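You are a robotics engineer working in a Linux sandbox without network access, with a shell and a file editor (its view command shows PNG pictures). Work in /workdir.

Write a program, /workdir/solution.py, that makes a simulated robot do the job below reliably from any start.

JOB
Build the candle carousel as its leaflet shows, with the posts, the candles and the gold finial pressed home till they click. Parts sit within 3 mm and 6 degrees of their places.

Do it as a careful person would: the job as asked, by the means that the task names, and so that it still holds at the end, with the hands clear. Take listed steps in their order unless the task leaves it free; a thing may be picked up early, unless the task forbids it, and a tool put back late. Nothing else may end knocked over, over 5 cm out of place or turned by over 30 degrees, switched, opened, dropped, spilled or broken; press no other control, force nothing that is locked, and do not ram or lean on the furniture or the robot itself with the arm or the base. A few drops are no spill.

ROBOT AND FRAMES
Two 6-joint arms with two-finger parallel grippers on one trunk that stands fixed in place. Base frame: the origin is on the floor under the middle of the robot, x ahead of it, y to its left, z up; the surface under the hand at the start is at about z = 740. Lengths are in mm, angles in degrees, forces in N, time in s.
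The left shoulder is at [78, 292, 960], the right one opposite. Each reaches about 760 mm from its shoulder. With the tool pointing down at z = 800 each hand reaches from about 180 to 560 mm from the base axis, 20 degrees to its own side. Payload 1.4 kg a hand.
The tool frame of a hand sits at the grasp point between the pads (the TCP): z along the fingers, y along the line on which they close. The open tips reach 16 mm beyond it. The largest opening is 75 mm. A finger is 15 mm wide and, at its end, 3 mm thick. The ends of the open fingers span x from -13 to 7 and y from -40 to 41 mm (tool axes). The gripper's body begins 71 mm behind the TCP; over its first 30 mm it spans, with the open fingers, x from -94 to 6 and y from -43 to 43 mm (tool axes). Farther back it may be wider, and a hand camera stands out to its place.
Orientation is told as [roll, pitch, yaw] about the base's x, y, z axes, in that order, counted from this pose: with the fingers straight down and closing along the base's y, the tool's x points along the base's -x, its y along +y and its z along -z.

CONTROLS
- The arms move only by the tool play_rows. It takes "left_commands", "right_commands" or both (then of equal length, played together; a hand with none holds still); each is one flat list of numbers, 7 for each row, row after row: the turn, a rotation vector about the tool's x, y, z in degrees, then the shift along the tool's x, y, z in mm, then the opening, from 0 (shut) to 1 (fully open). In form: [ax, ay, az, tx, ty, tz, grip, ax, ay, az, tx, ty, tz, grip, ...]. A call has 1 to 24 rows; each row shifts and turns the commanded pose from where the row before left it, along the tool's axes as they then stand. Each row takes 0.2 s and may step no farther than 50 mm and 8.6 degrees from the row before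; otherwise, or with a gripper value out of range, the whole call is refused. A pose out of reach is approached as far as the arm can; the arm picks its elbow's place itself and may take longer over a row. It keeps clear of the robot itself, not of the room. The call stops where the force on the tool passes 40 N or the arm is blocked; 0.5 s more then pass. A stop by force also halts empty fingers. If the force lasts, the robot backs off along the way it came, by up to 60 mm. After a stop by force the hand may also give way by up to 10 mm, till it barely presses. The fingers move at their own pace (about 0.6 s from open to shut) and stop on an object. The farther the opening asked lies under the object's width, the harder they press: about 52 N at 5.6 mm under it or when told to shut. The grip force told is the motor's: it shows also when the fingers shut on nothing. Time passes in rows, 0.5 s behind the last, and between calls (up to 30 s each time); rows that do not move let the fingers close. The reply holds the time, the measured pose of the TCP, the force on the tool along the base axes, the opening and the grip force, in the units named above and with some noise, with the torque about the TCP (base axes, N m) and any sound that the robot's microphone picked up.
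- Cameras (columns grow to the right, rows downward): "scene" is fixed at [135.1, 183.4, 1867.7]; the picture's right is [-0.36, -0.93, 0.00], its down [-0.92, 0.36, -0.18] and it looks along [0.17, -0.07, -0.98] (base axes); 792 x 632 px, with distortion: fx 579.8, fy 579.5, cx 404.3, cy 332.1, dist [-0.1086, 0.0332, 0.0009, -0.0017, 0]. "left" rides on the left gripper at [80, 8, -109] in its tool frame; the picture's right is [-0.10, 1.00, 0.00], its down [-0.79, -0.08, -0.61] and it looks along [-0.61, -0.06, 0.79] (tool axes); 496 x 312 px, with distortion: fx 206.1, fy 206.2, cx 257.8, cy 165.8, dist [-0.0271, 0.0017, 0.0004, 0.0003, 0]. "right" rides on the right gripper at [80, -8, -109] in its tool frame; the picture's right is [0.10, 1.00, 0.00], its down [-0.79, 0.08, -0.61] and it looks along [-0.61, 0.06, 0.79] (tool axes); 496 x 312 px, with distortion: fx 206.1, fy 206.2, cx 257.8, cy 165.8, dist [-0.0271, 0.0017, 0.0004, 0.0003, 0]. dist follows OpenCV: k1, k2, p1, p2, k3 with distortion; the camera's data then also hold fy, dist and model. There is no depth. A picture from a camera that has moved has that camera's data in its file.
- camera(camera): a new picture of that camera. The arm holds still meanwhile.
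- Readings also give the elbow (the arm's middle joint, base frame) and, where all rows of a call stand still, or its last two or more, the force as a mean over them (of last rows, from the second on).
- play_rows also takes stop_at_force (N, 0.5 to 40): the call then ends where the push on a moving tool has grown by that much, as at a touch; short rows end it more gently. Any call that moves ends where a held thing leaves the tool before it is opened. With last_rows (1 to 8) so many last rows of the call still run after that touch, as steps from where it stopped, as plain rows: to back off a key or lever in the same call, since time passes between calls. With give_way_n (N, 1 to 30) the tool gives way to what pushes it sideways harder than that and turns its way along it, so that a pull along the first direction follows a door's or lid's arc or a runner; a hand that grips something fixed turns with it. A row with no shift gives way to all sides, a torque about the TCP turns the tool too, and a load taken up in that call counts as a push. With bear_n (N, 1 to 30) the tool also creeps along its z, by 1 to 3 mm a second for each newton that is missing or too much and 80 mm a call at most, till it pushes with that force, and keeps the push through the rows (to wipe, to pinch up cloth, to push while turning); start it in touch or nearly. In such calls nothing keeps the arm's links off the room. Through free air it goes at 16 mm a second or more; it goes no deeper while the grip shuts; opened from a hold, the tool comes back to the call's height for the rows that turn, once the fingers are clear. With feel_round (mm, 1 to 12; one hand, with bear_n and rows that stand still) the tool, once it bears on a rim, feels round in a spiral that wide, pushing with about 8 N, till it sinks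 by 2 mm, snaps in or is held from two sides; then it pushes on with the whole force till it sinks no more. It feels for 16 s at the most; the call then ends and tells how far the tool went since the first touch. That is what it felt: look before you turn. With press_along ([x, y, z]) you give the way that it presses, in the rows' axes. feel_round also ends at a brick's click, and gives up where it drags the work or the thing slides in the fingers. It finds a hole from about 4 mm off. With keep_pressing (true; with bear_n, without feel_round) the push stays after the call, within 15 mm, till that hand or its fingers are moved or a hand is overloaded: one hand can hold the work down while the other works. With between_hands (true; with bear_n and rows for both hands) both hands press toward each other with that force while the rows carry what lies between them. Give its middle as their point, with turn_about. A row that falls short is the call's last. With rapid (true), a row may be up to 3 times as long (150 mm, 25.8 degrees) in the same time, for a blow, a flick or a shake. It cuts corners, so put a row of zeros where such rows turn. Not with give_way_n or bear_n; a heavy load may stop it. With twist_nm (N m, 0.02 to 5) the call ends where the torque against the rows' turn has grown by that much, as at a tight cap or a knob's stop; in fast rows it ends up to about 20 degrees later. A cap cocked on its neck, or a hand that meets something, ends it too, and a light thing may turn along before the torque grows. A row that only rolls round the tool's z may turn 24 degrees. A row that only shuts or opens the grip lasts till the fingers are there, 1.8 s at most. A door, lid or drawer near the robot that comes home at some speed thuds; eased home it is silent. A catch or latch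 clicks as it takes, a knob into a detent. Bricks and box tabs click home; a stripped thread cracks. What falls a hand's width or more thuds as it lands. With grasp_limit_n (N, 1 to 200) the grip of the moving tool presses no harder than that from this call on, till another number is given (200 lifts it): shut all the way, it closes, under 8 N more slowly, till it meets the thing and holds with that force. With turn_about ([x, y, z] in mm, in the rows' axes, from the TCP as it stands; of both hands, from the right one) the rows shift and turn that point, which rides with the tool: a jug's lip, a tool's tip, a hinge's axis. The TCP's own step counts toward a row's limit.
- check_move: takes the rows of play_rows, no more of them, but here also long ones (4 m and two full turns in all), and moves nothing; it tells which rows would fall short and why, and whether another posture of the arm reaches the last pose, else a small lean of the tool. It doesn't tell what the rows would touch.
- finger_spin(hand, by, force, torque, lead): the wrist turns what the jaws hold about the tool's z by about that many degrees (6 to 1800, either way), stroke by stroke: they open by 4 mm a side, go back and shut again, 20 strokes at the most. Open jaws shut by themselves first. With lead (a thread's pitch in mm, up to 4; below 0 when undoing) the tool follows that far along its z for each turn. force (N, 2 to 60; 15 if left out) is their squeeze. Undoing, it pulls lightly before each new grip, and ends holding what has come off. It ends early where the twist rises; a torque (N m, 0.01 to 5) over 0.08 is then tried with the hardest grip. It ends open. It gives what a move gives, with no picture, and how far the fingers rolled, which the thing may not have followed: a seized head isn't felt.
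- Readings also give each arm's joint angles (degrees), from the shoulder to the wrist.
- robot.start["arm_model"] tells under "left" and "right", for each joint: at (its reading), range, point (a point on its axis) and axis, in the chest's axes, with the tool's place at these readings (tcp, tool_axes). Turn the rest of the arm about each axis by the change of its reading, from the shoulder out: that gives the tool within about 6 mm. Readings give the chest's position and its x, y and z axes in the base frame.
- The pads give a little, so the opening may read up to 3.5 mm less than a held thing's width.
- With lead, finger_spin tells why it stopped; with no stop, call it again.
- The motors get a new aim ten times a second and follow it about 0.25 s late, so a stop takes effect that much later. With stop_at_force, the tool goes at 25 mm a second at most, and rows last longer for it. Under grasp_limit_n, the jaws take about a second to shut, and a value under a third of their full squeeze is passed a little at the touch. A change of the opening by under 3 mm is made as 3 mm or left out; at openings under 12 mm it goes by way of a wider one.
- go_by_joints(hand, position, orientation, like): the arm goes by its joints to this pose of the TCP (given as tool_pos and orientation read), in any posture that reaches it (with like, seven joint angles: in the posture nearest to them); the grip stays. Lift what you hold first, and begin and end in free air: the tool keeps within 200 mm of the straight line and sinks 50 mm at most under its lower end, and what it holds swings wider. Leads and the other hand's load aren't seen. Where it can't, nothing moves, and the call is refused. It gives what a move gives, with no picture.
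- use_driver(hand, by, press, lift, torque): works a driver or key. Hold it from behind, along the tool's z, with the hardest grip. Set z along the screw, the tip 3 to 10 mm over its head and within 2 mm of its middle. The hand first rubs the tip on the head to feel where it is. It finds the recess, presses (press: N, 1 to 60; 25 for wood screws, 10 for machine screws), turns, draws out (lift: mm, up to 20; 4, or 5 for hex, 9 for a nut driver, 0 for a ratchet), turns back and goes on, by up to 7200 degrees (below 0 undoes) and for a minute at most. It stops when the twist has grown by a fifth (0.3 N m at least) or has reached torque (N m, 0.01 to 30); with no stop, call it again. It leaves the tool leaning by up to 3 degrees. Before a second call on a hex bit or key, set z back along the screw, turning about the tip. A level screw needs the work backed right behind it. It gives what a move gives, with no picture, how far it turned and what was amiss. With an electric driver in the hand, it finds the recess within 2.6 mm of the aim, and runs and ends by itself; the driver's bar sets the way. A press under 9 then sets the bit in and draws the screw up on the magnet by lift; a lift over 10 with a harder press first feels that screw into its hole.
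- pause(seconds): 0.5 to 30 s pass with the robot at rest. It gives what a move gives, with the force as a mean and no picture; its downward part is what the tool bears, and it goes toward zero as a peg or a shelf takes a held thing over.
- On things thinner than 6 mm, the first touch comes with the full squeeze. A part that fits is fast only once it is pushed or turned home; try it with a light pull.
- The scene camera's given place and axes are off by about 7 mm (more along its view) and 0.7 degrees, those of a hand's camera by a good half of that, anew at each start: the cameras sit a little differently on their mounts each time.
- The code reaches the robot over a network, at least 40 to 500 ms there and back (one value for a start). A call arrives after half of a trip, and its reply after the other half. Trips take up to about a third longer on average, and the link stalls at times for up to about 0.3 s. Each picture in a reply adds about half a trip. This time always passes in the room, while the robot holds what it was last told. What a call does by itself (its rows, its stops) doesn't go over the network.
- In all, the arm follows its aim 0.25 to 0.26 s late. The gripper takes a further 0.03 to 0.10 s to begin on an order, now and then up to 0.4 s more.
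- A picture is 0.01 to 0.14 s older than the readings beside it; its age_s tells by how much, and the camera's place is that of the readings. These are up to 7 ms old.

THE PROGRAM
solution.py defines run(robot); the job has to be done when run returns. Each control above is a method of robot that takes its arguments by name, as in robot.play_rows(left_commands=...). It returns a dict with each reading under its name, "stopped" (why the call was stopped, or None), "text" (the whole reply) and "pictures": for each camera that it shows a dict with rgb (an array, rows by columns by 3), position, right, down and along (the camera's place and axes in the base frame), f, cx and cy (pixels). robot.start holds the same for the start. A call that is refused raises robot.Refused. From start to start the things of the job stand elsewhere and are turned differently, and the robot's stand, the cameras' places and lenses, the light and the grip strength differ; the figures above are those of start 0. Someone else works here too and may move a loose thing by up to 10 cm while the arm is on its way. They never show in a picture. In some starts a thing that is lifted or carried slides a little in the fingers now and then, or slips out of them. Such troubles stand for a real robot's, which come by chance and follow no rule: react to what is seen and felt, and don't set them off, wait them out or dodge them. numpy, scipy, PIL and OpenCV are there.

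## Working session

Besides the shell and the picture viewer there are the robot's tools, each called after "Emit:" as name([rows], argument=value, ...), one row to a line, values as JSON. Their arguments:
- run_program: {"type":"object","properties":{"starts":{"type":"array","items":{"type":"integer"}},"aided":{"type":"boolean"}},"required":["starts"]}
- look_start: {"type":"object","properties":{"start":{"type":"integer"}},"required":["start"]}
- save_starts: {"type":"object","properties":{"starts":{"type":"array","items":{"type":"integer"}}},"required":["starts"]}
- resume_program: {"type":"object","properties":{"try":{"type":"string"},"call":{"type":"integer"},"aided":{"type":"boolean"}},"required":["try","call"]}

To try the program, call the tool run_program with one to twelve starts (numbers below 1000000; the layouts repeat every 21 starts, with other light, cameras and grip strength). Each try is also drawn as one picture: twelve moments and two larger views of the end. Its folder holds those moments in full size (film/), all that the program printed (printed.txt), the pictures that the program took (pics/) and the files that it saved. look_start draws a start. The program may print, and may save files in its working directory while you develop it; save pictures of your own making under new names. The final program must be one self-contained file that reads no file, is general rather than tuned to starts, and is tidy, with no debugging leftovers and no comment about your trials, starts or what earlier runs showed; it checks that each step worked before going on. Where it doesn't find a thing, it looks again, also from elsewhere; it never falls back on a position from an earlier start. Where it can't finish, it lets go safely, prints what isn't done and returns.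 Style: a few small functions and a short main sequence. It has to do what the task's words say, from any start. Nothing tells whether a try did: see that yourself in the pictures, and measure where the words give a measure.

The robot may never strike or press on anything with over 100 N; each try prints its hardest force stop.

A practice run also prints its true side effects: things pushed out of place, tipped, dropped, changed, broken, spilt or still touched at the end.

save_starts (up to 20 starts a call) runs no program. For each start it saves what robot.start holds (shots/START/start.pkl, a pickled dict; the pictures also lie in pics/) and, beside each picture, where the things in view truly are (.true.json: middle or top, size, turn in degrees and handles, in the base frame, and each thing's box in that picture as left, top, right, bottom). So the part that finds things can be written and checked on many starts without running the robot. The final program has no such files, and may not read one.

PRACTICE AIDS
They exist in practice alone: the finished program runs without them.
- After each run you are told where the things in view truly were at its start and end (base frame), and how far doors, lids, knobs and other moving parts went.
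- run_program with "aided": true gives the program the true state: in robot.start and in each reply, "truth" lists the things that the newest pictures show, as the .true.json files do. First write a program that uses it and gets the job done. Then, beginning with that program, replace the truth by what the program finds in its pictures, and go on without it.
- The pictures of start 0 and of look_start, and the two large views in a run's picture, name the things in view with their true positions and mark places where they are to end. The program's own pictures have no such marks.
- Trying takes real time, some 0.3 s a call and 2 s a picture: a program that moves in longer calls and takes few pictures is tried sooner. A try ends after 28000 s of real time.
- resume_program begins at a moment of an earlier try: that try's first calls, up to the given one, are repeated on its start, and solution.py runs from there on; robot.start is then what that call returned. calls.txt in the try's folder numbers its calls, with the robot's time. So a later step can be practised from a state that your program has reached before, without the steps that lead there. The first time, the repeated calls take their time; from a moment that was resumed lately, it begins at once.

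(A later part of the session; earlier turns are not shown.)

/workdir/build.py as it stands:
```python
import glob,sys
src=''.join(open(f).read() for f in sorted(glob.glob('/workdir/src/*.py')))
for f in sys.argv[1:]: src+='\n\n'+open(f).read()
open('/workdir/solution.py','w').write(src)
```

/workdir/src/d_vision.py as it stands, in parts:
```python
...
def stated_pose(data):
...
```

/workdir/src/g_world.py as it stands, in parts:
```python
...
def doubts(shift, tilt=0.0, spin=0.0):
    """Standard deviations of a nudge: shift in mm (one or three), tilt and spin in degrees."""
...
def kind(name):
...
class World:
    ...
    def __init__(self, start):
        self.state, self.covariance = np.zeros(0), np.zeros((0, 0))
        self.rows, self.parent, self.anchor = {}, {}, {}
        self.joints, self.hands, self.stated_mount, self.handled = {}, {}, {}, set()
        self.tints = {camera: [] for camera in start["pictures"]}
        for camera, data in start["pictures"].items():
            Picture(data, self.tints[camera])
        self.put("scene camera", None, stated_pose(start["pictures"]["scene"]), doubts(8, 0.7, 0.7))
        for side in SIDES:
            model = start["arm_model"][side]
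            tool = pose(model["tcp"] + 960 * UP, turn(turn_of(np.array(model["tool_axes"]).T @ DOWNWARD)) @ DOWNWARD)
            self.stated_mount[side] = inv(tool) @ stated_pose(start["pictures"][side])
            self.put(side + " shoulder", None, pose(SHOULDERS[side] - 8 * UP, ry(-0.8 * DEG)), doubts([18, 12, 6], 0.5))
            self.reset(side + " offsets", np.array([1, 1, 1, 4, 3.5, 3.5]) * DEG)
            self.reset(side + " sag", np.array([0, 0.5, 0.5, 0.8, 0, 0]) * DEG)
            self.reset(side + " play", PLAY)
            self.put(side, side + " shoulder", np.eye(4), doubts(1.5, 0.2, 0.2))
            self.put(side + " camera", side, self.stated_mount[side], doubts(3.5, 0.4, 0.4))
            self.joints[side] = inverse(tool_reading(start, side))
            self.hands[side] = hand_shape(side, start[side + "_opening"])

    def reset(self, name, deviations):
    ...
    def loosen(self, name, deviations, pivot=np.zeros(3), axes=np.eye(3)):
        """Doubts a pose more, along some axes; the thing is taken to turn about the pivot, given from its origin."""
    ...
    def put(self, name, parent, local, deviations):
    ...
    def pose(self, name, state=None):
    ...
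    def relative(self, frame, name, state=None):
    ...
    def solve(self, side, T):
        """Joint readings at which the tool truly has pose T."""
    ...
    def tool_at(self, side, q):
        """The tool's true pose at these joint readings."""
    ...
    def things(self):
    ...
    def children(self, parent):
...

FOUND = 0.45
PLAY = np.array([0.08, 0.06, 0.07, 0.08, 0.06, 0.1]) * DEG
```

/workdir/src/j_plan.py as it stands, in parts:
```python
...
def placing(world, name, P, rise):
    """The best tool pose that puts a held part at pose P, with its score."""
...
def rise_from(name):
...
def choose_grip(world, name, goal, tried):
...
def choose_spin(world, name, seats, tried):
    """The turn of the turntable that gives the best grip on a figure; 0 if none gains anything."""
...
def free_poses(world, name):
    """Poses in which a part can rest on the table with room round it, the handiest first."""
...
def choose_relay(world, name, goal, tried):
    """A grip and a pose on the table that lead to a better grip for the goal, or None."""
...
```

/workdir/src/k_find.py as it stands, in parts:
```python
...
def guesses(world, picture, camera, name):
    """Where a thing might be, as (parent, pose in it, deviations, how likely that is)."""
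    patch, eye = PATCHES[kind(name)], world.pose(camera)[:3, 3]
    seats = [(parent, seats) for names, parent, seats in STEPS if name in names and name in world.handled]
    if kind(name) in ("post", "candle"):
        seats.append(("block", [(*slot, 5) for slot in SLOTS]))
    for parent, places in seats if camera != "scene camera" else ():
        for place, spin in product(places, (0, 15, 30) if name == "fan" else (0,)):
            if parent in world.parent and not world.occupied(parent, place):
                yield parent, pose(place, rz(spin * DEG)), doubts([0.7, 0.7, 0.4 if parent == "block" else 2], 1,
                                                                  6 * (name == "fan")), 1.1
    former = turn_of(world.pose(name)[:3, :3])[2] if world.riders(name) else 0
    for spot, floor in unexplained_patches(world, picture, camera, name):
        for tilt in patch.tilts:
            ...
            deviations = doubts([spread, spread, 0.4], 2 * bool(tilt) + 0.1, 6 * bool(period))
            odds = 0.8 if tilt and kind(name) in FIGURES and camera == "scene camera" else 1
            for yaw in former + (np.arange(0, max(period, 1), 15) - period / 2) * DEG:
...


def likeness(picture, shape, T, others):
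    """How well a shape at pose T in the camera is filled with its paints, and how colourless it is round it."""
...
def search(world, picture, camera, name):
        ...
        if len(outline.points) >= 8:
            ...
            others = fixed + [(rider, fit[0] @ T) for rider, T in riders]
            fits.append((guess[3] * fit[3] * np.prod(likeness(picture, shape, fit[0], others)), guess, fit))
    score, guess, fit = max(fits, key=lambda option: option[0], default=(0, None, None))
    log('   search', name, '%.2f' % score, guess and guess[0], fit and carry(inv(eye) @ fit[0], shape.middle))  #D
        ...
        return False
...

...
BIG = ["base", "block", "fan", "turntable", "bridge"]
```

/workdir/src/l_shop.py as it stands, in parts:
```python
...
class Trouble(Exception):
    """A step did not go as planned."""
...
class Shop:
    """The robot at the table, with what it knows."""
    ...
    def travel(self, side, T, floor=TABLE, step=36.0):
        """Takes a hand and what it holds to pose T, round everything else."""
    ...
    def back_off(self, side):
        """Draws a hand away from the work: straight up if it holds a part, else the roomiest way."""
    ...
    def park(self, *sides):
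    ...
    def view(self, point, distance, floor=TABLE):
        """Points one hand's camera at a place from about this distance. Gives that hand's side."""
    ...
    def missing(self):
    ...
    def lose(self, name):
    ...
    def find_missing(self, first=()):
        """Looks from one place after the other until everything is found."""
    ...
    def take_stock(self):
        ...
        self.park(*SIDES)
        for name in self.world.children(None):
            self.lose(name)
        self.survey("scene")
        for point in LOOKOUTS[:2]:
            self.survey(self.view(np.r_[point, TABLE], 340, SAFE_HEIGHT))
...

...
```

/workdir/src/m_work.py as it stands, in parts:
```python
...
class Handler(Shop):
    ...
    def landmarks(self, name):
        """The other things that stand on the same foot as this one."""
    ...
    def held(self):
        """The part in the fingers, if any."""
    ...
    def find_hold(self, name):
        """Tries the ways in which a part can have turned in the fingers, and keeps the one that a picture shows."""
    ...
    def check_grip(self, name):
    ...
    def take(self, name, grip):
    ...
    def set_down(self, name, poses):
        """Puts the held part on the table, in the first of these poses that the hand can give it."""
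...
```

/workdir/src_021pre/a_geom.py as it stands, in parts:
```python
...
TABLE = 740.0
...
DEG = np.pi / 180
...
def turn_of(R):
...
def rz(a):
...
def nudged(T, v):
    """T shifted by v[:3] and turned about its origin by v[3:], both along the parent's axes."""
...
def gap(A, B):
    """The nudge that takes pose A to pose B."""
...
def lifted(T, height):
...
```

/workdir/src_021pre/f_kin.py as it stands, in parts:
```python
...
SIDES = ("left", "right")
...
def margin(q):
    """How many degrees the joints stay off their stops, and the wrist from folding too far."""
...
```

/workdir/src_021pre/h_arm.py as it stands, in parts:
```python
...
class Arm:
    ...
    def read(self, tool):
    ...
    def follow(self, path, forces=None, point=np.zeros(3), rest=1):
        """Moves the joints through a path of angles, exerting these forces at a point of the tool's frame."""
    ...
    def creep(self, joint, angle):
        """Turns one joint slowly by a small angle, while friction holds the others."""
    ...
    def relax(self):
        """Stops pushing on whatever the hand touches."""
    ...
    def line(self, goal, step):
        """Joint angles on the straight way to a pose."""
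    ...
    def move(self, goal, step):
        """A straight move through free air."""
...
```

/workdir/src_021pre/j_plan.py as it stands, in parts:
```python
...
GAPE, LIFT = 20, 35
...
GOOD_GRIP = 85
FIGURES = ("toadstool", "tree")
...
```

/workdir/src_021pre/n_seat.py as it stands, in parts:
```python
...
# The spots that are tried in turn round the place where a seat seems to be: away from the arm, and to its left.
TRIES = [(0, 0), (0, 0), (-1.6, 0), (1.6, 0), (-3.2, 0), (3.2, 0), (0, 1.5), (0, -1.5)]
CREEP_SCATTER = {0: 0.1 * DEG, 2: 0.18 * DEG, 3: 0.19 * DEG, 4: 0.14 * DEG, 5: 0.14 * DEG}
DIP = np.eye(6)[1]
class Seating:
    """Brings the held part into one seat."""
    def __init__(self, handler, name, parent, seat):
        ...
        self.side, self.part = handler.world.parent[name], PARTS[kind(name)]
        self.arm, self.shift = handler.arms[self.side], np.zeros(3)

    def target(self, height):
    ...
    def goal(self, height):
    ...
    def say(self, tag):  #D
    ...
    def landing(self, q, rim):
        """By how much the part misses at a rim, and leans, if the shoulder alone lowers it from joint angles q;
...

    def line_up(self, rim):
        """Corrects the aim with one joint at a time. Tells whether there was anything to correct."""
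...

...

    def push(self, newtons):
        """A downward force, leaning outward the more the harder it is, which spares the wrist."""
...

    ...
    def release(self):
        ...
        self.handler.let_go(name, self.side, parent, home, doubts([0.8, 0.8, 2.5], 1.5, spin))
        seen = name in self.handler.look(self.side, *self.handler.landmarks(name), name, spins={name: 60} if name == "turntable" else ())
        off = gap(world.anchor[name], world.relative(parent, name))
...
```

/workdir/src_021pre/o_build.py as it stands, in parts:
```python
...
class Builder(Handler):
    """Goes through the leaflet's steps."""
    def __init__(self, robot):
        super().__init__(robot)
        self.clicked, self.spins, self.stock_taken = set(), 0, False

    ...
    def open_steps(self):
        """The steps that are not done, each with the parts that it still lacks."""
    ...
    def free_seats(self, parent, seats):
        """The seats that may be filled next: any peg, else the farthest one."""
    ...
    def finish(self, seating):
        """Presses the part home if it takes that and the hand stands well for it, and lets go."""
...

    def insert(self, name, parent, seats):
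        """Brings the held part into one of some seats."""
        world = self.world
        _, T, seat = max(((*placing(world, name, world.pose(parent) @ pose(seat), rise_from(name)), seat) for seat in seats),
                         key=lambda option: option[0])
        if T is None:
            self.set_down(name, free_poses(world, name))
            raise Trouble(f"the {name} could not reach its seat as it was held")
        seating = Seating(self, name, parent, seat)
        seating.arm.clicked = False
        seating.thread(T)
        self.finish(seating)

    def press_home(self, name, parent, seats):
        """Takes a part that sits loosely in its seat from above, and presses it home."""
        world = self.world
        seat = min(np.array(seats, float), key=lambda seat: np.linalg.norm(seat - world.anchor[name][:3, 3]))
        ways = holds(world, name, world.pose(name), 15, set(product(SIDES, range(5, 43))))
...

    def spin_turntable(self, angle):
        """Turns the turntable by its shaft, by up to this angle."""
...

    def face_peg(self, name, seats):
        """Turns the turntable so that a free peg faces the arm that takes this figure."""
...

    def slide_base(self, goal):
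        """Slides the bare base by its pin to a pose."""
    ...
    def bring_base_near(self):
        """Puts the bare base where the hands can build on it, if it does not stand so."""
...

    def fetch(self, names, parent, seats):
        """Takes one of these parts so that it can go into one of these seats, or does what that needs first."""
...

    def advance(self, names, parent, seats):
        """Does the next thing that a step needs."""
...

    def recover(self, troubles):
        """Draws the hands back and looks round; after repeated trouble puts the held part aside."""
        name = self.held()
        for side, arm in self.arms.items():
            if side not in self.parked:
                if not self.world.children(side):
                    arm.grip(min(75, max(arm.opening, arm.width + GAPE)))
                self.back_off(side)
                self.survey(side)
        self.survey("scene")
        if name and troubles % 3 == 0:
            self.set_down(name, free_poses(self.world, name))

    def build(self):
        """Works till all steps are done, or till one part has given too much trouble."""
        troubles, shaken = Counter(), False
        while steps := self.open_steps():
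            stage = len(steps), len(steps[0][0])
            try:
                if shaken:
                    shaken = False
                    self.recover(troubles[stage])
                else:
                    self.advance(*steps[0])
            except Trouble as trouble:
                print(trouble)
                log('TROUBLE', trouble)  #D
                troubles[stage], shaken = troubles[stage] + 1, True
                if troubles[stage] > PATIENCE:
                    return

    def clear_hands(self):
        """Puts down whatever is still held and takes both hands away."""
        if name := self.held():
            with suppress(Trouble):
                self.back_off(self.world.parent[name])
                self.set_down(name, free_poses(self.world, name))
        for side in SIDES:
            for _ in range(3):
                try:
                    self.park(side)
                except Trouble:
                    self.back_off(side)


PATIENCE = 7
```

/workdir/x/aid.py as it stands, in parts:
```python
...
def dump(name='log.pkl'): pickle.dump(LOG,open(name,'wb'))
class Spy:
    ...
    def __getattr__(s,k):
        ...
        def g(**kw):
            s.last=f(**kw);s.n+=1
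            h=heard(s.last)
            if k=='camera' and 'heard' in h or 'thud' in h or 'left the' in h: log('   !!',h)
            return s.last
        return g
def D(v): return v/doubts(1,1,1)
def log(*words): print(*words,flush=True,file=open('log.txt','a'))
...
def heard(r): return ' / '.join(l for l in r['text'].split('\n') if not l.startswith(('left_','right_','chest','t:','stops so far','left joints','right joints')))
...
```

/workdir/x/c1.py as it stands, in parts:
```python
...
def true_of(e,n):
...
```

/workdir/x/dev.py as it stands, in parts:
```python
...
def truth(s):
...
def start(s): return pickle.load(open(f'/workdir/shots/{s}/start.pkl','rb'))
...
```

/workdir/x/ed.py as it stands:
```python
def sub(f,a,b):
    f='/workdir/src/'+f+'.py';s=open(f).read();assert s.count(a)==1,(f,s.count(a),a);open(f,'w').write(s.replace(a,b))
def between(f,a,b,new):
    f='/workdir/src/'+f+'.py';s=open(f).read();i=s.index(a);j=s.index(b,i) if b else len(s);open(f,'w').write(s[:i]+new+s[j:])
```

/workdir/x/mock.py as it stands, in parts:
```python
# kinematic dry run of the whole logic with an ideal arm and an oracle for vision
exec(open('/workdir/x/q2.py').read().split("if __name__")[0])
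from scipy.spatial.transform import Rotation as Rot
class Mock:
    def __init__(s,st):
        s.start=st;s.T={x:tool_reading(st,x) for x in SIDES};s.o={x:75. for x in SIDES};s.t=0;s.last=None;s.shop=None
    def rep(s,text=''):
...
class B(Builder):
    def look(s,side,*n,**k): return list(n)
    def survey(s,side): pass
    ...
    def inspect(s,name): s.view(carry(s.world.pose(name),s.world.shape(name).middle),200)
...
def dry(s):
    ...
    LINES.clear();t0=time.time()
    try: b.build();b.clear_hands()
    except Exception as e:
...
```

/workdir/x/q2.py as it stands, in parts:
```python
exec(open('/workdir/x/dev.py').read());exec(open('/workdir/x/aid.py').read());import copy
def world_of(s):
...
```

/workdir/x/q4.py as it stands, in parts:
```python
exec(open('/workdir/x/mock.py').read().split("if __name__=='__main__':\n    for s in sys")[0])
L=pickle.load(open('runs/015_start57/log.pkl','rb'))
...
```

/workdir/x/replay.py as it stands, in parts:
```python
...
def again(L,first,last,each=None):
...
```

```bash
cd /workdir && cat > /tmp/e.py <<'EOF'
import sys;sys.path.insert(0,'/workdir/x')
from ed import *
sub('n_seat',"TRIES = [(0, 0), (0, 0), (-1.6, 0), (1.6, 0), (-3.2, 0), (3.2, 0), (0, 1.5), (0, -1.5)]","TRIES = [(0, 0), (0, 0), (-2.2, 0), (2.2, 0), (0, 0)]")
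sub('n_seat',"CREEP_SCATTER = {0: 0.1 * DEG, 2: 0.18 * DEG, 3: 0.19 * DEG,","CREEP_SCATTER = {0: 0.1 * DEG, 2: 0.2 * DEG, 3: 0.22 * DEG,")
sub('n_seat',"self.arm, self.shift = handler.arms[self.side], np.zeros(3)","self.arm, self.shift, self.stance = handler.arms[self.side], np.zeros(3), None")
between('n_seat',"    def line_up(","    def push(",'''    def miss(self, rim):
        """By how many mm the part would miss at a rim if it were lowered from where it is."""
        miss = self.landing(self.arm.motors + self.arm.slack, rim)[0]
        return np.hypot(miss[:-2:2], miss[1:-2:2]).max()

    def line_up(self, rim):
        """Corrects the aim with one joint at a time. Tells whether there was anything to correct."""
        for count in range(5):
            q, options = self.arm.motors + self.arm.slack, []
            miss = self.landing(q, rim)[0]
            log('      miss', miss, 'z %.1f' % self.off()[2])  #D
            if self.miss(rim) < self.part.aim or self.off()[2] < rim + 2:
                return count > 0
            for joint, scatter in CREEP_SCATTER.items():
                rate = (self.landing(q + np.eye(6)[joint] * 1e-3, rim)[0] - miss) * 1e3
                angle = np.clip(-rate @ miss / (rate @ rate), -DEG, DEG)
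                options.append((np.sum((miss + rate * angle) ** 2) + rate @ rate * scatter ** 2, joint, angle))
            log('      creep', min(options)[1] + 1, '%.2f' % (min(options)[2] / DEG))  #D
            self.arm.creep(*min(options)[1:])
        return True

    def hover(self, rim, above):
        """Holds the part some way above a rim, so that the shoulder alone can lower it in. Tells whether it does."""
        q = self.world.solve(self.side, self.goal(rim))
        q -= above * self.landing(q, rim)[1] * DIP
        if margin(q) < 1.5:
            return False
        self.arm.move(self.world.tool_at(self.side, q), step=6)
        self.say('hover')  #D
        self.look(spin=20)
        if self.miss(rim) < 9 and self.line_up(rim):
            self.look()
            self.line_up(rim)
        return self.miss(rim) < 2.5 * self.part.aim

    def sink(self, height, enough, step):
        """Lowers the part, with a light push if need be. Tells whether it got down far enough."""
        for beyond in (0, 7):
            self.arm.follow(self.arm.line(self.goal(height - beyond), step))
            self.say('sink')  #D
            self.handler.check_grip(self.name)
            if self.off()[2] < enough:
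                return True
        return False

    def enter(self, rim):
        """Lowers the part past the rim and down to its seat. Tells whether it got there."""
        arm, loose = self.arm, 5 if self.part.clicks else 2.5
        arm.creep(1, (self.off()[2] - rim + 2.5) * self.landing(arm.motors, rim)[1])
        self.say('drop')  #D
        if not (self.sink(rim - 7.5, rim - 4.5, 2) and self.sink(-2.5, loose, 4)):
            return False
        arm.relax()
        self.world.loosen(self.side + " play", 2 * PLAY)
        self.look()
        self.say('in')  #D
        return arm.clicked or np.hypot(*self.off()[:2]) < 5 and self.off()[2] < loose + 1.5

    def thread(self, stance, spot):
        """One try to get the part into its seat, with the tool turned about as in this stance."""
        arm, planned, self.stance = self.arm, self.target(0)[:3, 3], stance
        self.handler.travel(self.side, lifted(stance, self.part.travel + 22))
        self.look(spin=60)
        if np.linalg.norm(self.target(0)[:3, 3] - planned) > 10:
            log('   seat moved', self.target(0)[:3, 3] - planned)  #D
            return False
        if self.name == "bridge":
            arm.move(self.goal(self.part.travel + 8), step=6)
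            self.look()
        rim, above = (17, 10) if self.name == "bridge" else (self.part.travel, 6)
        self.shift = rz(arm.motors[0]) @ [*spot, 0]
        if self.hover(rim, above) and self.enter(rim):
            return True
        self.say('MISS')  #D
        arm.move(lifted(arm.pose(), max(self.part.travel + 16 - self.off()[2], 5)), step=6)
        self.look(spin=60)
        return False

''')
between('n_seat',"        seen = name in self.handler.look(",None,'''        shares = self.handler.look(self.side, *self.handler.landmarks(name), name, spins={name: 60} if name == "turntable" else ())
        off, seen = gap(world.anchor[name], world.relative(parent, name)), shares.get(name, 0) >= FOUND
        log('   seated', name, D(off), 'clicked', self.arm.clicked, seen)  #D
        if self.arm.clicked or seen and np.hypot(*off[:2]) < 4 and off[2] < min(self.part.travel - 3, 8):
            firm = self.arm.clicked or not self.part.clicks
            world.put(name, parent, nudged(world.anchor[name], off * [0, 0, not firm, 0, 0, 1]), doubts(0.35, 0.5, spin / 2))
        elif seen:
            world.put(name, None, world.pose(name), doubts(1, 1, spin))
            raise Trouble(f"the {name} does not sit right")
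        else:
            self.handler.lose(name)
            raise Trouble(f"the {name} does not show in its seat")
''')
sub('o_build',"self.clicked, self.spins, self.stock_taken = set(), 0, False","self.spins, self.stock_taken, self.actions = 0, False, Counter()")
between('o_build',"    def insert(","    def press_home",'''    def insert(self, name, parent, seats):
        """Brings the held part into one of some seats."""
        world = self.world
        self.arms[world.parent[name]].clicked = False
        for spot in TRIES:
            ways = [(*placing(world, name, world.pose(parent) @ pose(seat), rise_from(name)), seat) for seat in seats]
            score, stance, seat = max(ways, key=lambda way: way[0])
            log('  try', name, spot, '%.0f' % score)  #D
            if stance is None:
                self.set_down(name, free_poses(world, name))
                raise Trouble(f"the {name} could not reach its seat as it was held")
            seating = Seating(self, name, parent, seat)
            if seating.thread(stance, spot):
                return self.finish(seating)
        raise Trouble(f"the {name} did not go into its seat")

''')
between('o_build',"    def face_peg(","    def slide_base","")
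between('o_build',"    def fetch(","    def advance(",'''    def relay(self, name, goals):
        """Puts a part down elsewhere or the other way up, so that it can be taken as one of these goals needs."""
        way = next(filter(None, (choose_relay(self.world, name, goal, self.tried) for goal in goals)), None)
        if not way:
            raise Trouble(f"no hand can take the {name} to its seat")
        log('relay', way[0][:3], way[1][:3, 3], way[1][:3, 2])  #D
        self.take(name, way[0])
        self.set_down(name, [way[1], *free_poses(self.world, name)])

    def locate(self, names, parent):
        """Makes sure where these parts are, and what they go on. Gives those that were found."""
        world = self.world
        self.survey("scene")
        if parent in self.missing() or set(names) & set(self.missing()):
            self.find_missing()
        names = [name for name in names if name in world.parent]
        if not names or parent not in world.parent:
            raise Trouble("a part cannot be found")
        for name in names:
            P = world.pose(name)
            if world.parent[name] is None and (P[2, 2] < 0.7 or P[2, 3] > TABLE + 10):
                self.inspect(name)
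        return [name for name in names if world.parent[name] != parent]

    def fetch(self, names, parent, seats):
        """Takes one of these parts so that it can go into one of these seats, or does what that needs first."""
        world, names = self.world, self.locate(names, parent)
        if not names:
            return
        if not world.children("base"):
            self.bring_base_near()
        seats = self.free_seats(parent, seats)
        goals = [world.pose(parent) @ pose(seat) for seat in seats]
        options = [(grip, name) for name in names for goal in goals if (grip := choose_grip(world, name, goal, self.tried))]
        grip, name = max(options, key=lambda option: option[0].score, default=(None, names[0]))
        log(name, grip and '%.0f %s %d' % grip[:3], 't', max(a.reply['t'] for a in self.arms.values()))  #D
        may_spin = kind(name) in FIGURES and self.spins < 2 and not (grip and grip.score > GOOD_GRIP)
        angle = choose_spin(world, name, seats, self.tried) if may_spin else 0
        self.spins = self.spins + 1 if angle else 0
        if angle:
            self.spin_turntable(angle)
        elif grip:
            self.take(name, grip)
        else:
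            self.relay(name, goals)

''')
between('o_build',"    def recover(","    def clear_hands",'''    def recover(self, troubles):
        """Draws the hands back and looks round; after repeated trouble puts the held part aside."""
        name = self.held()
        for side, arm in self.arms.items():
            if side not in self.parked:
                if not self.world.children(side):
                    arm.grip(min(75, max(arm.opening, arm.width + GAPE)))
                if troubles > 1:
                    self.world.loosen(side + " offsets", np.full(6, 0.3 * DEG))
                self.back_off(side)
                self.survey(side)
        if not name and troubles > 1:
            self.park(*SIDES)
        self.survey("scene")
        if name and troubles % 2 == 0:
            self.set_down(name, free_poses(self.world, name))

    def build(self):
        """Works till all steps are done, or till one part has taken too many goes."""
        troubles, shaken = Counter(), False
        while steps := self.open_steps():
            stage = len(steps), len(steps[0][0])
            self.actions[stage] += 1
            if self.actions[stage] > PATIENCE:
                return
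            try:
                if shaken:
                    shaken = False
                    self.recover(troubles[stage])
                else:
                    self.advance(*steps[0])
            except (Trouble, self.robot.Refused) as trouble:
                print(trouble)
                log('TROUBLE', trouble)  #D
                troubles[stage], shaken = troubles[stage] + 1, True

    def review(self):
        """A last look at the carousel and round it, for a part that has come off again."""
        with suppress(Trouble, self.robot.Refused):
            if "base" in self.world.parent:
                self.survey(self.view(lifted(self.world.pose("base"), 60)[:3, 3], 300))
            self.park(*SIDES)
            self.survey("scene")

''')
between('o_build',"    def clear_hands",None,'''    def clear_hands(self):
        """Puts down whatever is still held and takes both hands away."""
        for _ in range(3):
            with suppress(Trouble, self.robot.Refused):
                if name := self.held():
                    self.back_off(self.world.parent[name])
                    self.set_down(name, free_poses(self.world, name))
        for side, _ in product(SIDES, range(3)):
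            with suppress(Trouble, self.robot.Refused):
                if side not in self.parked:
                    self.back_off(side)
                    self.park(side)


PATIENCE = 24
''')
EOF
python3 /tmp/e.py && cat > x/r6.py <<'EOF'
class Overtime(Exception): pass
def run(robot):
    try:
        spy=Spy(robot);spy.Refused=robot.Refused
        builder=Builder(spy);builder.build();log('BUILT',spy.last.get('t'));builder.review();builder.build();builder.clear_hands();print('OPEN',[n for s in builder.open_steps() for n in s[0]])
    except Overtime: print('OVERTIME')
    except Exception:
        import traceback;traceback.print_exc(file=sys.stdout)
    finally: dump()
EOF
python3 - <<'EOF'
s=open('/workdir/x/aid.py').read()
s=s.replace("            h=heard(s.last)\n","            h=heard(s.last)\n            if (s.last.get('t') or 0)>1500: raise Overtime()\n")
open('/workdir/x/aid.py','w').write(s)
s=open('/workdir/x/mock.py').read()
s=s.replace("def look(s,side,*n,**k): return list(n)","def look(s,side,*n,**k): return dict.fromkeys(n,1)\n    def find_hold(s,n): pass\n    def lose(s,n): pass").replace("class Mock:\n","class Mock:\n    class Refused(Exception): pass\n").replace("b.build();b.clear_hands()","b.build();b.review();b.clear_hands()")
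open('/workdir/x/mock.py','w').write(s)
EOF
(python3 x/mock.py 0 1 2 3 4 5 6 7 8 9 10 > /tmp/m1.txt 2>&1 & python3 x/mock.py 11 12 13 14 15 16 17 18 19 20 > /tmp/m2.txt 2>&1; wait); cut -c1-330 /tmp/m1.txt /tmp/m2.txt
```

```text
0 20s cpu 610s sim ok spin -114.78688136971759 l 12|finial 101 r 100|finial regrip l 25
1 19s cpu 584s sim ok finial 102 l 84|finial regrip l 25
2 19s cpu 530s sim ok finial 106 l 70|finial regrip l 25
3 22s cpu 609s sim ok spin -151.68722309810474 r 16|finial 105 l 56|finial regrip l 25
4 21s cpu 601s sim ok spin 155.20871628882222 l 15|finial 78 l 56|finial regrip r 35
5 20s cpu 608s sim ok finial 103 l 62|finial regrip r 25
6 20s cpu 540s sim ok spin 120.16650442191948 r 13|finial 102 r 84|finial regrip r 25
7 27s cpu 619s sim ok move base [-20.   0.   0.   0.   0.   0.]|spin -61.39824651804481 l 7|finial None|relay (np.float64(100.0380808262779), 'l', 115) [386.08 -60.   749.27] [0.99 0.   0.1 ]|finial 101 r 84|finial regrip l 25
8 21s cpu 582s sim ok move base [  0. -20.   0.   0.   0.   0.]|spin 144.5100932231322 l 15|relay (np.float64(105.68595731357951), 'l', 15) [320. 100. 740.] [0. 0. 1.]|finial 103 l 56|finial regrip l 25
9 19s cpu 570s sim ok finial 103 l 56|finial regrip r 25
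10 22s cpu 590s sim ok spin 123.9773573535415 l 13|finial 68 l 84|finial regrip l 25
11 21s cpu 587s sim ok spin 151.4351451254952 l 16|finial 100 l 62|finial regrip l 25
12 21s cpu 586s sim ok spin -107.59978577993233 l 12|finial 77 l -68|finial regrip l 25
13 20s cpu 613s sim ok spin 127.32472703034087 l 14|finial 106 l 84|finial regrip l 35
14 23s cpu 575s sim ok spin -98.78991102471402 l 11|finial 106 l 62|finial regrip l 25
15 27s cpu 634s sim ok move base [-20.   0.   0.   0.   0. -22.]|spin -106.50499637918739 l 12|finial 103 l 70|finial regrip l 35
16 25s cpu 645s sim ok move base [-40.   0.   0.   0.   0.   0.]|spin -130.72684980332127 l 14|relay (np.float64(94.49099664744706), 'r', 42) [380. 180. 740.] [0. 0. 1.]|finial 101 l 70|finial regrip l 35
17 27s cpu 608s sim ok move base [-20.   0.   0.   0.   0. -22.]|spin -129.97551871858798 r 14|relay (np.float64(108.08997209684847), 'l', 25) [360.  20. 740.] [0. 0. 1.]|finial 105 l 56|finial regrip r 35
18 21s cpu 585s sim ok finial 106 l 56|finial regrip l 25
19 18s cpu 544s sim ok finial 99 l 56|finial regrip l 25
20 24s cpu 592s sim ok move base [ 0.  0.  0.  0.  0. 22.]|spin -80.78586235768853 l 9|finial 106 r 70|finial regrip l 25
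```

```bash
cd /workdir && cat > x/t4.py <<'EOF'
exec(open('/workdir/x/c1.py').read().rsplit("if __na"+"me__",1)[0])
import time
def log(*a): pass
def freeze(*a): pass
def snap(*a,**k): pass
class Fake:
    def __init__(s,st): s.start=st
    def go_by_joints(s,**k): return dict(s.start,text='')
    def camera(s,camera): return dict(s.start,text='')
for s in map(int,sys.argv[1:]):
    S=Shop(Fake(start(s)));t0=time.time();S.survey('scene');S.survey('scene');W=S.world;out=[]
    for n in W.things():
        d,t=true_of(dict(poses={n:W.pose(n)},truth=truth(s)),n);P=W.pose(n)
        if t is None: out.append(n+'?');continue
        bad=np.linalg.norm(d[:2])>35 or abs(np.degrees(np.arccos(P[2,2]))-t['tilt'])>20
        if n=='base': y=(np.degrees(np.arctan2(P[1,0],P[0,0]))-t['yaw']+90)%180-90;bad|=abs(y)>4
        if bad: out.append(f"{n} {d.round()} tilt {np.degrees(np.arccos(P[2,2])):.0f}/{t['tilt']:.0f}"+(f' yaw {y:.0f}' if n=='base' else ''))
    print(s,'%.0fs'%(time.time()-t0),'miss',[n[:4] for n in S.missing() if kind(n) not in('post','candle')],*out,flush=True)
EOF
(python3 x/t4.py $(seq 0 19) > /tmp/m1.txt 2>&1 & python3 x/t4.py $(seq 20 39) > /tmp/m2.txt 2>&1; wait); cat /tmp/m1.txt /tmp/m2.txt | grep -v 'miss \[\]$' | cut -c1-200
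```

```text
Traceback (most recent call last):
  File "/workdir/x/t4.py", line 11, in <module>
    S=Shop(Fake(start(s)));t0=time.time();S.survey('scene');S.survey('scene');W=S.world;out=[]
                                          ~~~~~~~~^^^^^^^^^
  File "/workdir/src/l_shop.py", line 120, in survey
    log('   survey', side, len(LOG), ', '.join(f'{n} {f:.2f}' for n, f in shares.items() if f is not None))  #D
                               ^^^
NameError: name 'LOG' is not defined. Did you mean: 'log'?
Traceback (most recent call last):
  File "/workdir/x/t4.py", line 11, in <module>
    S=Shop(Fake(start(s)));t0=time.time();S.survey('scene');S.survey('scene');W=S.world;out=[]
                                          ~~~~~~~~^^^^^^^^^
  File "/workdir/src/l_shop.py", line 120, in survey
    log('   survey', side, len(LOG), ', '.join(f'{n} {f:.2f}' for n, f in shares.items() if f is not None))  #D
                               ^^^
NameError: name 'LOG' is not defined. Did you mean: 'log'?
```

```bash
cd /workdir && sed -i 's/^import time/import time;LOG=[]/' x/t4.py && (python3 x/t4.py $(seq 0 19) > /tmp/m1.txt 2>&1 & python3 x/t4.py $(seq 20 39) > /tmp/m2.txt 2>&1; wait); cat /tmp/m1.txt /tmp/m2.txt | grep -v 'miss \[\]$' | cut -c1-200
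```

```text
0 13s miss ['base', 'brid'] post 1 [ -1.   4. -68.] tilt 89/0
1 14s miss [] post 1 [  2. -15. -68.] tilt 89/0
2 12s miss ['tree'] block? finial [-4.  2.  6.] tilt 0/84 post 1 [ -6.   8. -69.] tilt 90/0
3 14s miss [] block [-35.  32.   0.] tilt 0/0
4 17s miss ['brid', 'toad'] post 1 [  3.  -9. -68.] tilt 89/0
5 14s miss ['base', 'brid'] post 1 [ 26. -40. -68.] tilt 89/0
6 14s miss ['fini'] toadstool 1 [23. 17. -9.] tilt 78/0 toadstool 2 [ 9. 24. -9.] tilt 77/0 post 1 [-288.  890.  -69.] tilt 90/0
7 13s miss ['brid'] block? finial [-5. -4.  6.] tilt 0/84 post 1 [  8. -18. -67.] tilt 88/0
8 15s miss ['turn', 'tree']
9 14s miss ['toad', 'toad']
10 13s miss ['base', 'brid'] post 1 [ 16. -17. -68.] tilt 89/0
11 14s miss ['turn', 'tree'] block? finial [ 303. -441.    6.] tilt 0/84
12 13s miss ['base', 'brid'] block? post 1 [ 12.   0. -68.] tilt 89/0
13 12s miss ['brid'] post 1 [  2.   2. -68.] tilt 89/0
14 16s miss ['turn'] finial [-8. -3.  6.] tilt 0/84 post 1 [-14.   9. -69.] tilt 90/0
15 15s miss [] block [41. 16.  0.] tilt 0/0 fan [43.  7. -0.] tilt 0/0 post 1 [  35. -328.  -69.] tilt 90/0 post 2 [ 75. -97. -73.] tilt 93/0 candle 1 [ 51. -62. -31.] tilt 90/0
16 13s miss ['base'] post 1 [ 29. -33. -66.] tilt 87/0 candle 1 [ 16. -15. -32.] tilt 92/0
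17 14s miss ['turn'] finial [-3. -6.  6.] tilt 0/84 post 1 [ -6. 948. -70.] tilt 91/0
18 14s miss [] post 1 [ 48.   9. -69.] tilt 90/0 post 2 [ 41. -51. -68.] tilt 90/0 candle 1 [ 38. -44. -31.] tilt 90/0
19 16s miss ['brid'] finial [ 396. -699.    6.] tilt 0/84 post 1 [  1.  -9. -68.] tilt 90/0
20 12s miss ['base', 'brid'] finial [ 0. 12.  6.] tilt 0/84 post 1 [ 26.  -6. -66.] tilt 88/0 post 2 [ 21.  -3. -67.] tilt 88/0
21 12s miss [] block? post 1 [-230. -437.  -69.] tilt 90/0 post 2 [-258. -458.  -70.] tilt 91/0
22 13s miss ['base', 'turn', 'toad'] toadstool 1 [ 3. 16. -9.] tilt 77/0 post 1 [ 14.  10. -65.] tilt 87/0 post 2 [ -5.   2. -67.] tilt 88/0
23 12s miss ['base', 'brid'] post 1 [ 23. -37. -66.] tilt 88/0 candle 1 [  7. -20. -31.] tilt 90/0
24 12s miss ['brid'] block? post 1 [ 17. -17. -66.] tilt 88/0
25 17s miss ['turn', 'toad'] finial [ 359. -576.    6.] tilt 0/84 post 1 [-379.  471.  -72.] tilt 92/0 post 2 [-379.  337.  -69.] tilt 90/0
26 12s miss [] finial [ 5. -8.  6.] tilt 0/84 post 1 [-355.  -79.  -71.] tilt 91/0
27 15s miss ['turn'] post 1 [-312.  954.  -70.] tilt 91/0
28 15s miss ['brid'] finial [1. 6. 6.] tilt 0/84 post 1 [ 13.  -6. -67.] tilt 88/0
29 15s miss ['turn', 'toad', 'tree'] finial [ 318. -406.    6.] tilt 0/84 post 1 [-226. -387.  -69.] tilt 90/0
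30 15s miss [] block? toadstool 1 [-12.  27.  -9.] tilt 77/0 toadstool 2 [-12.  24.  -9.] tilt 77/0 candle 1 [  6.  12. -32.] tilt 92/0 candle 2 [  9.  12. -32.] tilt 92/0
31 10s miss ['fan'] block? toadstool 2 [-4. 25. -9.] tilt 77/0 post 1 [ 28.  24. -68.] tilt 89/0 post 2 [ 33.  23. -68.] tilt 89/0 candle 1 [ 12.  19. -32.] tilt 92/0
32 15s miss ['brid', 'toad']
33 14s miss ['turn'] block?
34 13s miss ['brid'] post 1 [ -2.  -9. -70.] tilt 91/0 post 2 [  2.  -4. -69.] tilt 90/0
35 16s miss ['turn', 'toad'] finial [13. -5.  6.] tilt 0/84
36 13s miss ['toad']
37 13s miss ['tree'] block? toadstool 2 [11.  4. -9.] tilt 77/0
38 11s miss [] post 1 [ -0.  -4. -69.] tilt 90/0
39 19s miss ['turn', 'toad', 'fini']
```

```bash
cd /workdir && cat > /tmp/e.py <<'EOF'
import sys;sys.path.insert(0,'/workdir/x')
from ed import *
sub('k_find','''    former = turn_of(''','''    if kind(name) in ("post", "candle") and camera == "scene camera" and name not in world.handled:
        return
    former = turn_of(''')
sub('k_find','odds = 0.8 if tilt and kind(name) in FIGURES and camera == "scene camera" else 1','odds = 0.75 if tilt != patch.tilts[0] and name not in BIG and camera == "scene camera" else 1')
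sub('k_find','''            fits.append((guess[3] * fit[3] * np.prod(likeness(picture, shape, fit[0], others)), guess, fit))
    score, guess, fit = max(fits, key=lambda option: option[0], default=(0, None, None))''','''            fits.append((fit[3] * np.prod(likeness(picture, shape, fit[0], others)), guess, fit))
    score, guess, fit = max(fits, key=lambda option: option[0] * option[1][3], default=(0, None, None))''')
sub('l_shop',"""        for name in self.world.children(None):
            self.lose(name)
""","""        for name in self.world.children(None):
            self.lose(name)
        self.world.reset("scene camera", SCENE_DOUBT)
""")
sub('g_world','stated_pose(start["pictures"]["scene"]), doubts(8, 0.7, 0.7))','stated_pose(start["pictures"]["scene"]), SCENE_DOUBT)')
sub('g_world','FOUND = 0.45\n','FOUND = 0.45\nSCENE_DOUBT = doubts(8, 0.7, 0.7)\n')
sub('o_build','if world.parent[name] is None and (P[2, 2] < 0.7 or P[2, 3] > TABLE + 10):','if world.parent[name] is None and (P[2, 2] < 0.7 or P[2, 3] > TABLE + 10 or name == "finial"):')
EOF
python3 /tmp/e.py; (python3 x/t4.py $(seq 0 19) > /tmp/m1.txt 2>&1 & python3 x/t4.py $(seq 20 39) > /tmp/m2.txt 2>&1; wait); cat /tmp/m1.txt /tmp/m2.txt | grep  'tilt' | cut -c1-200
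```

```text
3 10s miss [] block [-35.  32.   0.] tilt 0/0
6 9s miss ['fini'] toadstool 1 [23. 17. -9.] tilt 78/0
7 9s miss ['brid'] block? finial [-5. -4.  6.] tilt 0/84
14 10s miss ['turn'] finial [-8. -3.  6.] tilt 0/84
15 10s miss [] block [41. 15.  0.] tilt 0/0 fan [43.  7. -0.] tilt 0/0
17 10s miss ['turn'] finial [-2. -6.  6.] tilt 0/84
19 10s miss ['brid'] finial [ 396. -699.    6.] tilt 0/84
22 10s miss ['base', 'turn', 'toad'] toadstool 1 [ 2. 14. -9.] tilt 77/0
25 12s miss ['turn', 'toad'] finial [ 352. -573.    0.] tilt 84/84
28 11s miss ['brid'] finial [ -19. -449.    0.] tilt 84/84
29 10s miss ['turn', 'toad'] tree [ -1.  -7. -16.] tilt 95/0 finial [ 305. -409.   -0.] tilt 85/84
30 9s miss [] block? toadstool 1 [-12.  26.  -9.] tilt 77/0 toadstool 2 [-12.  23.  -9.] tilt 77/0
31 8s miss ['fan'] block? toadstool 2 [-4. 25. -9.] tilt 77/0
32 9s miss ['brid'] toadstool 2 [ 365. -370.   -9.] tilt 77/0
```

```bash
cd /workdir && python3 mk.py x/r6.py && python3 -c "import ast;ast.parse(open('solution.py').read())" && cp -r src src_021
```

```text
(no output)
```

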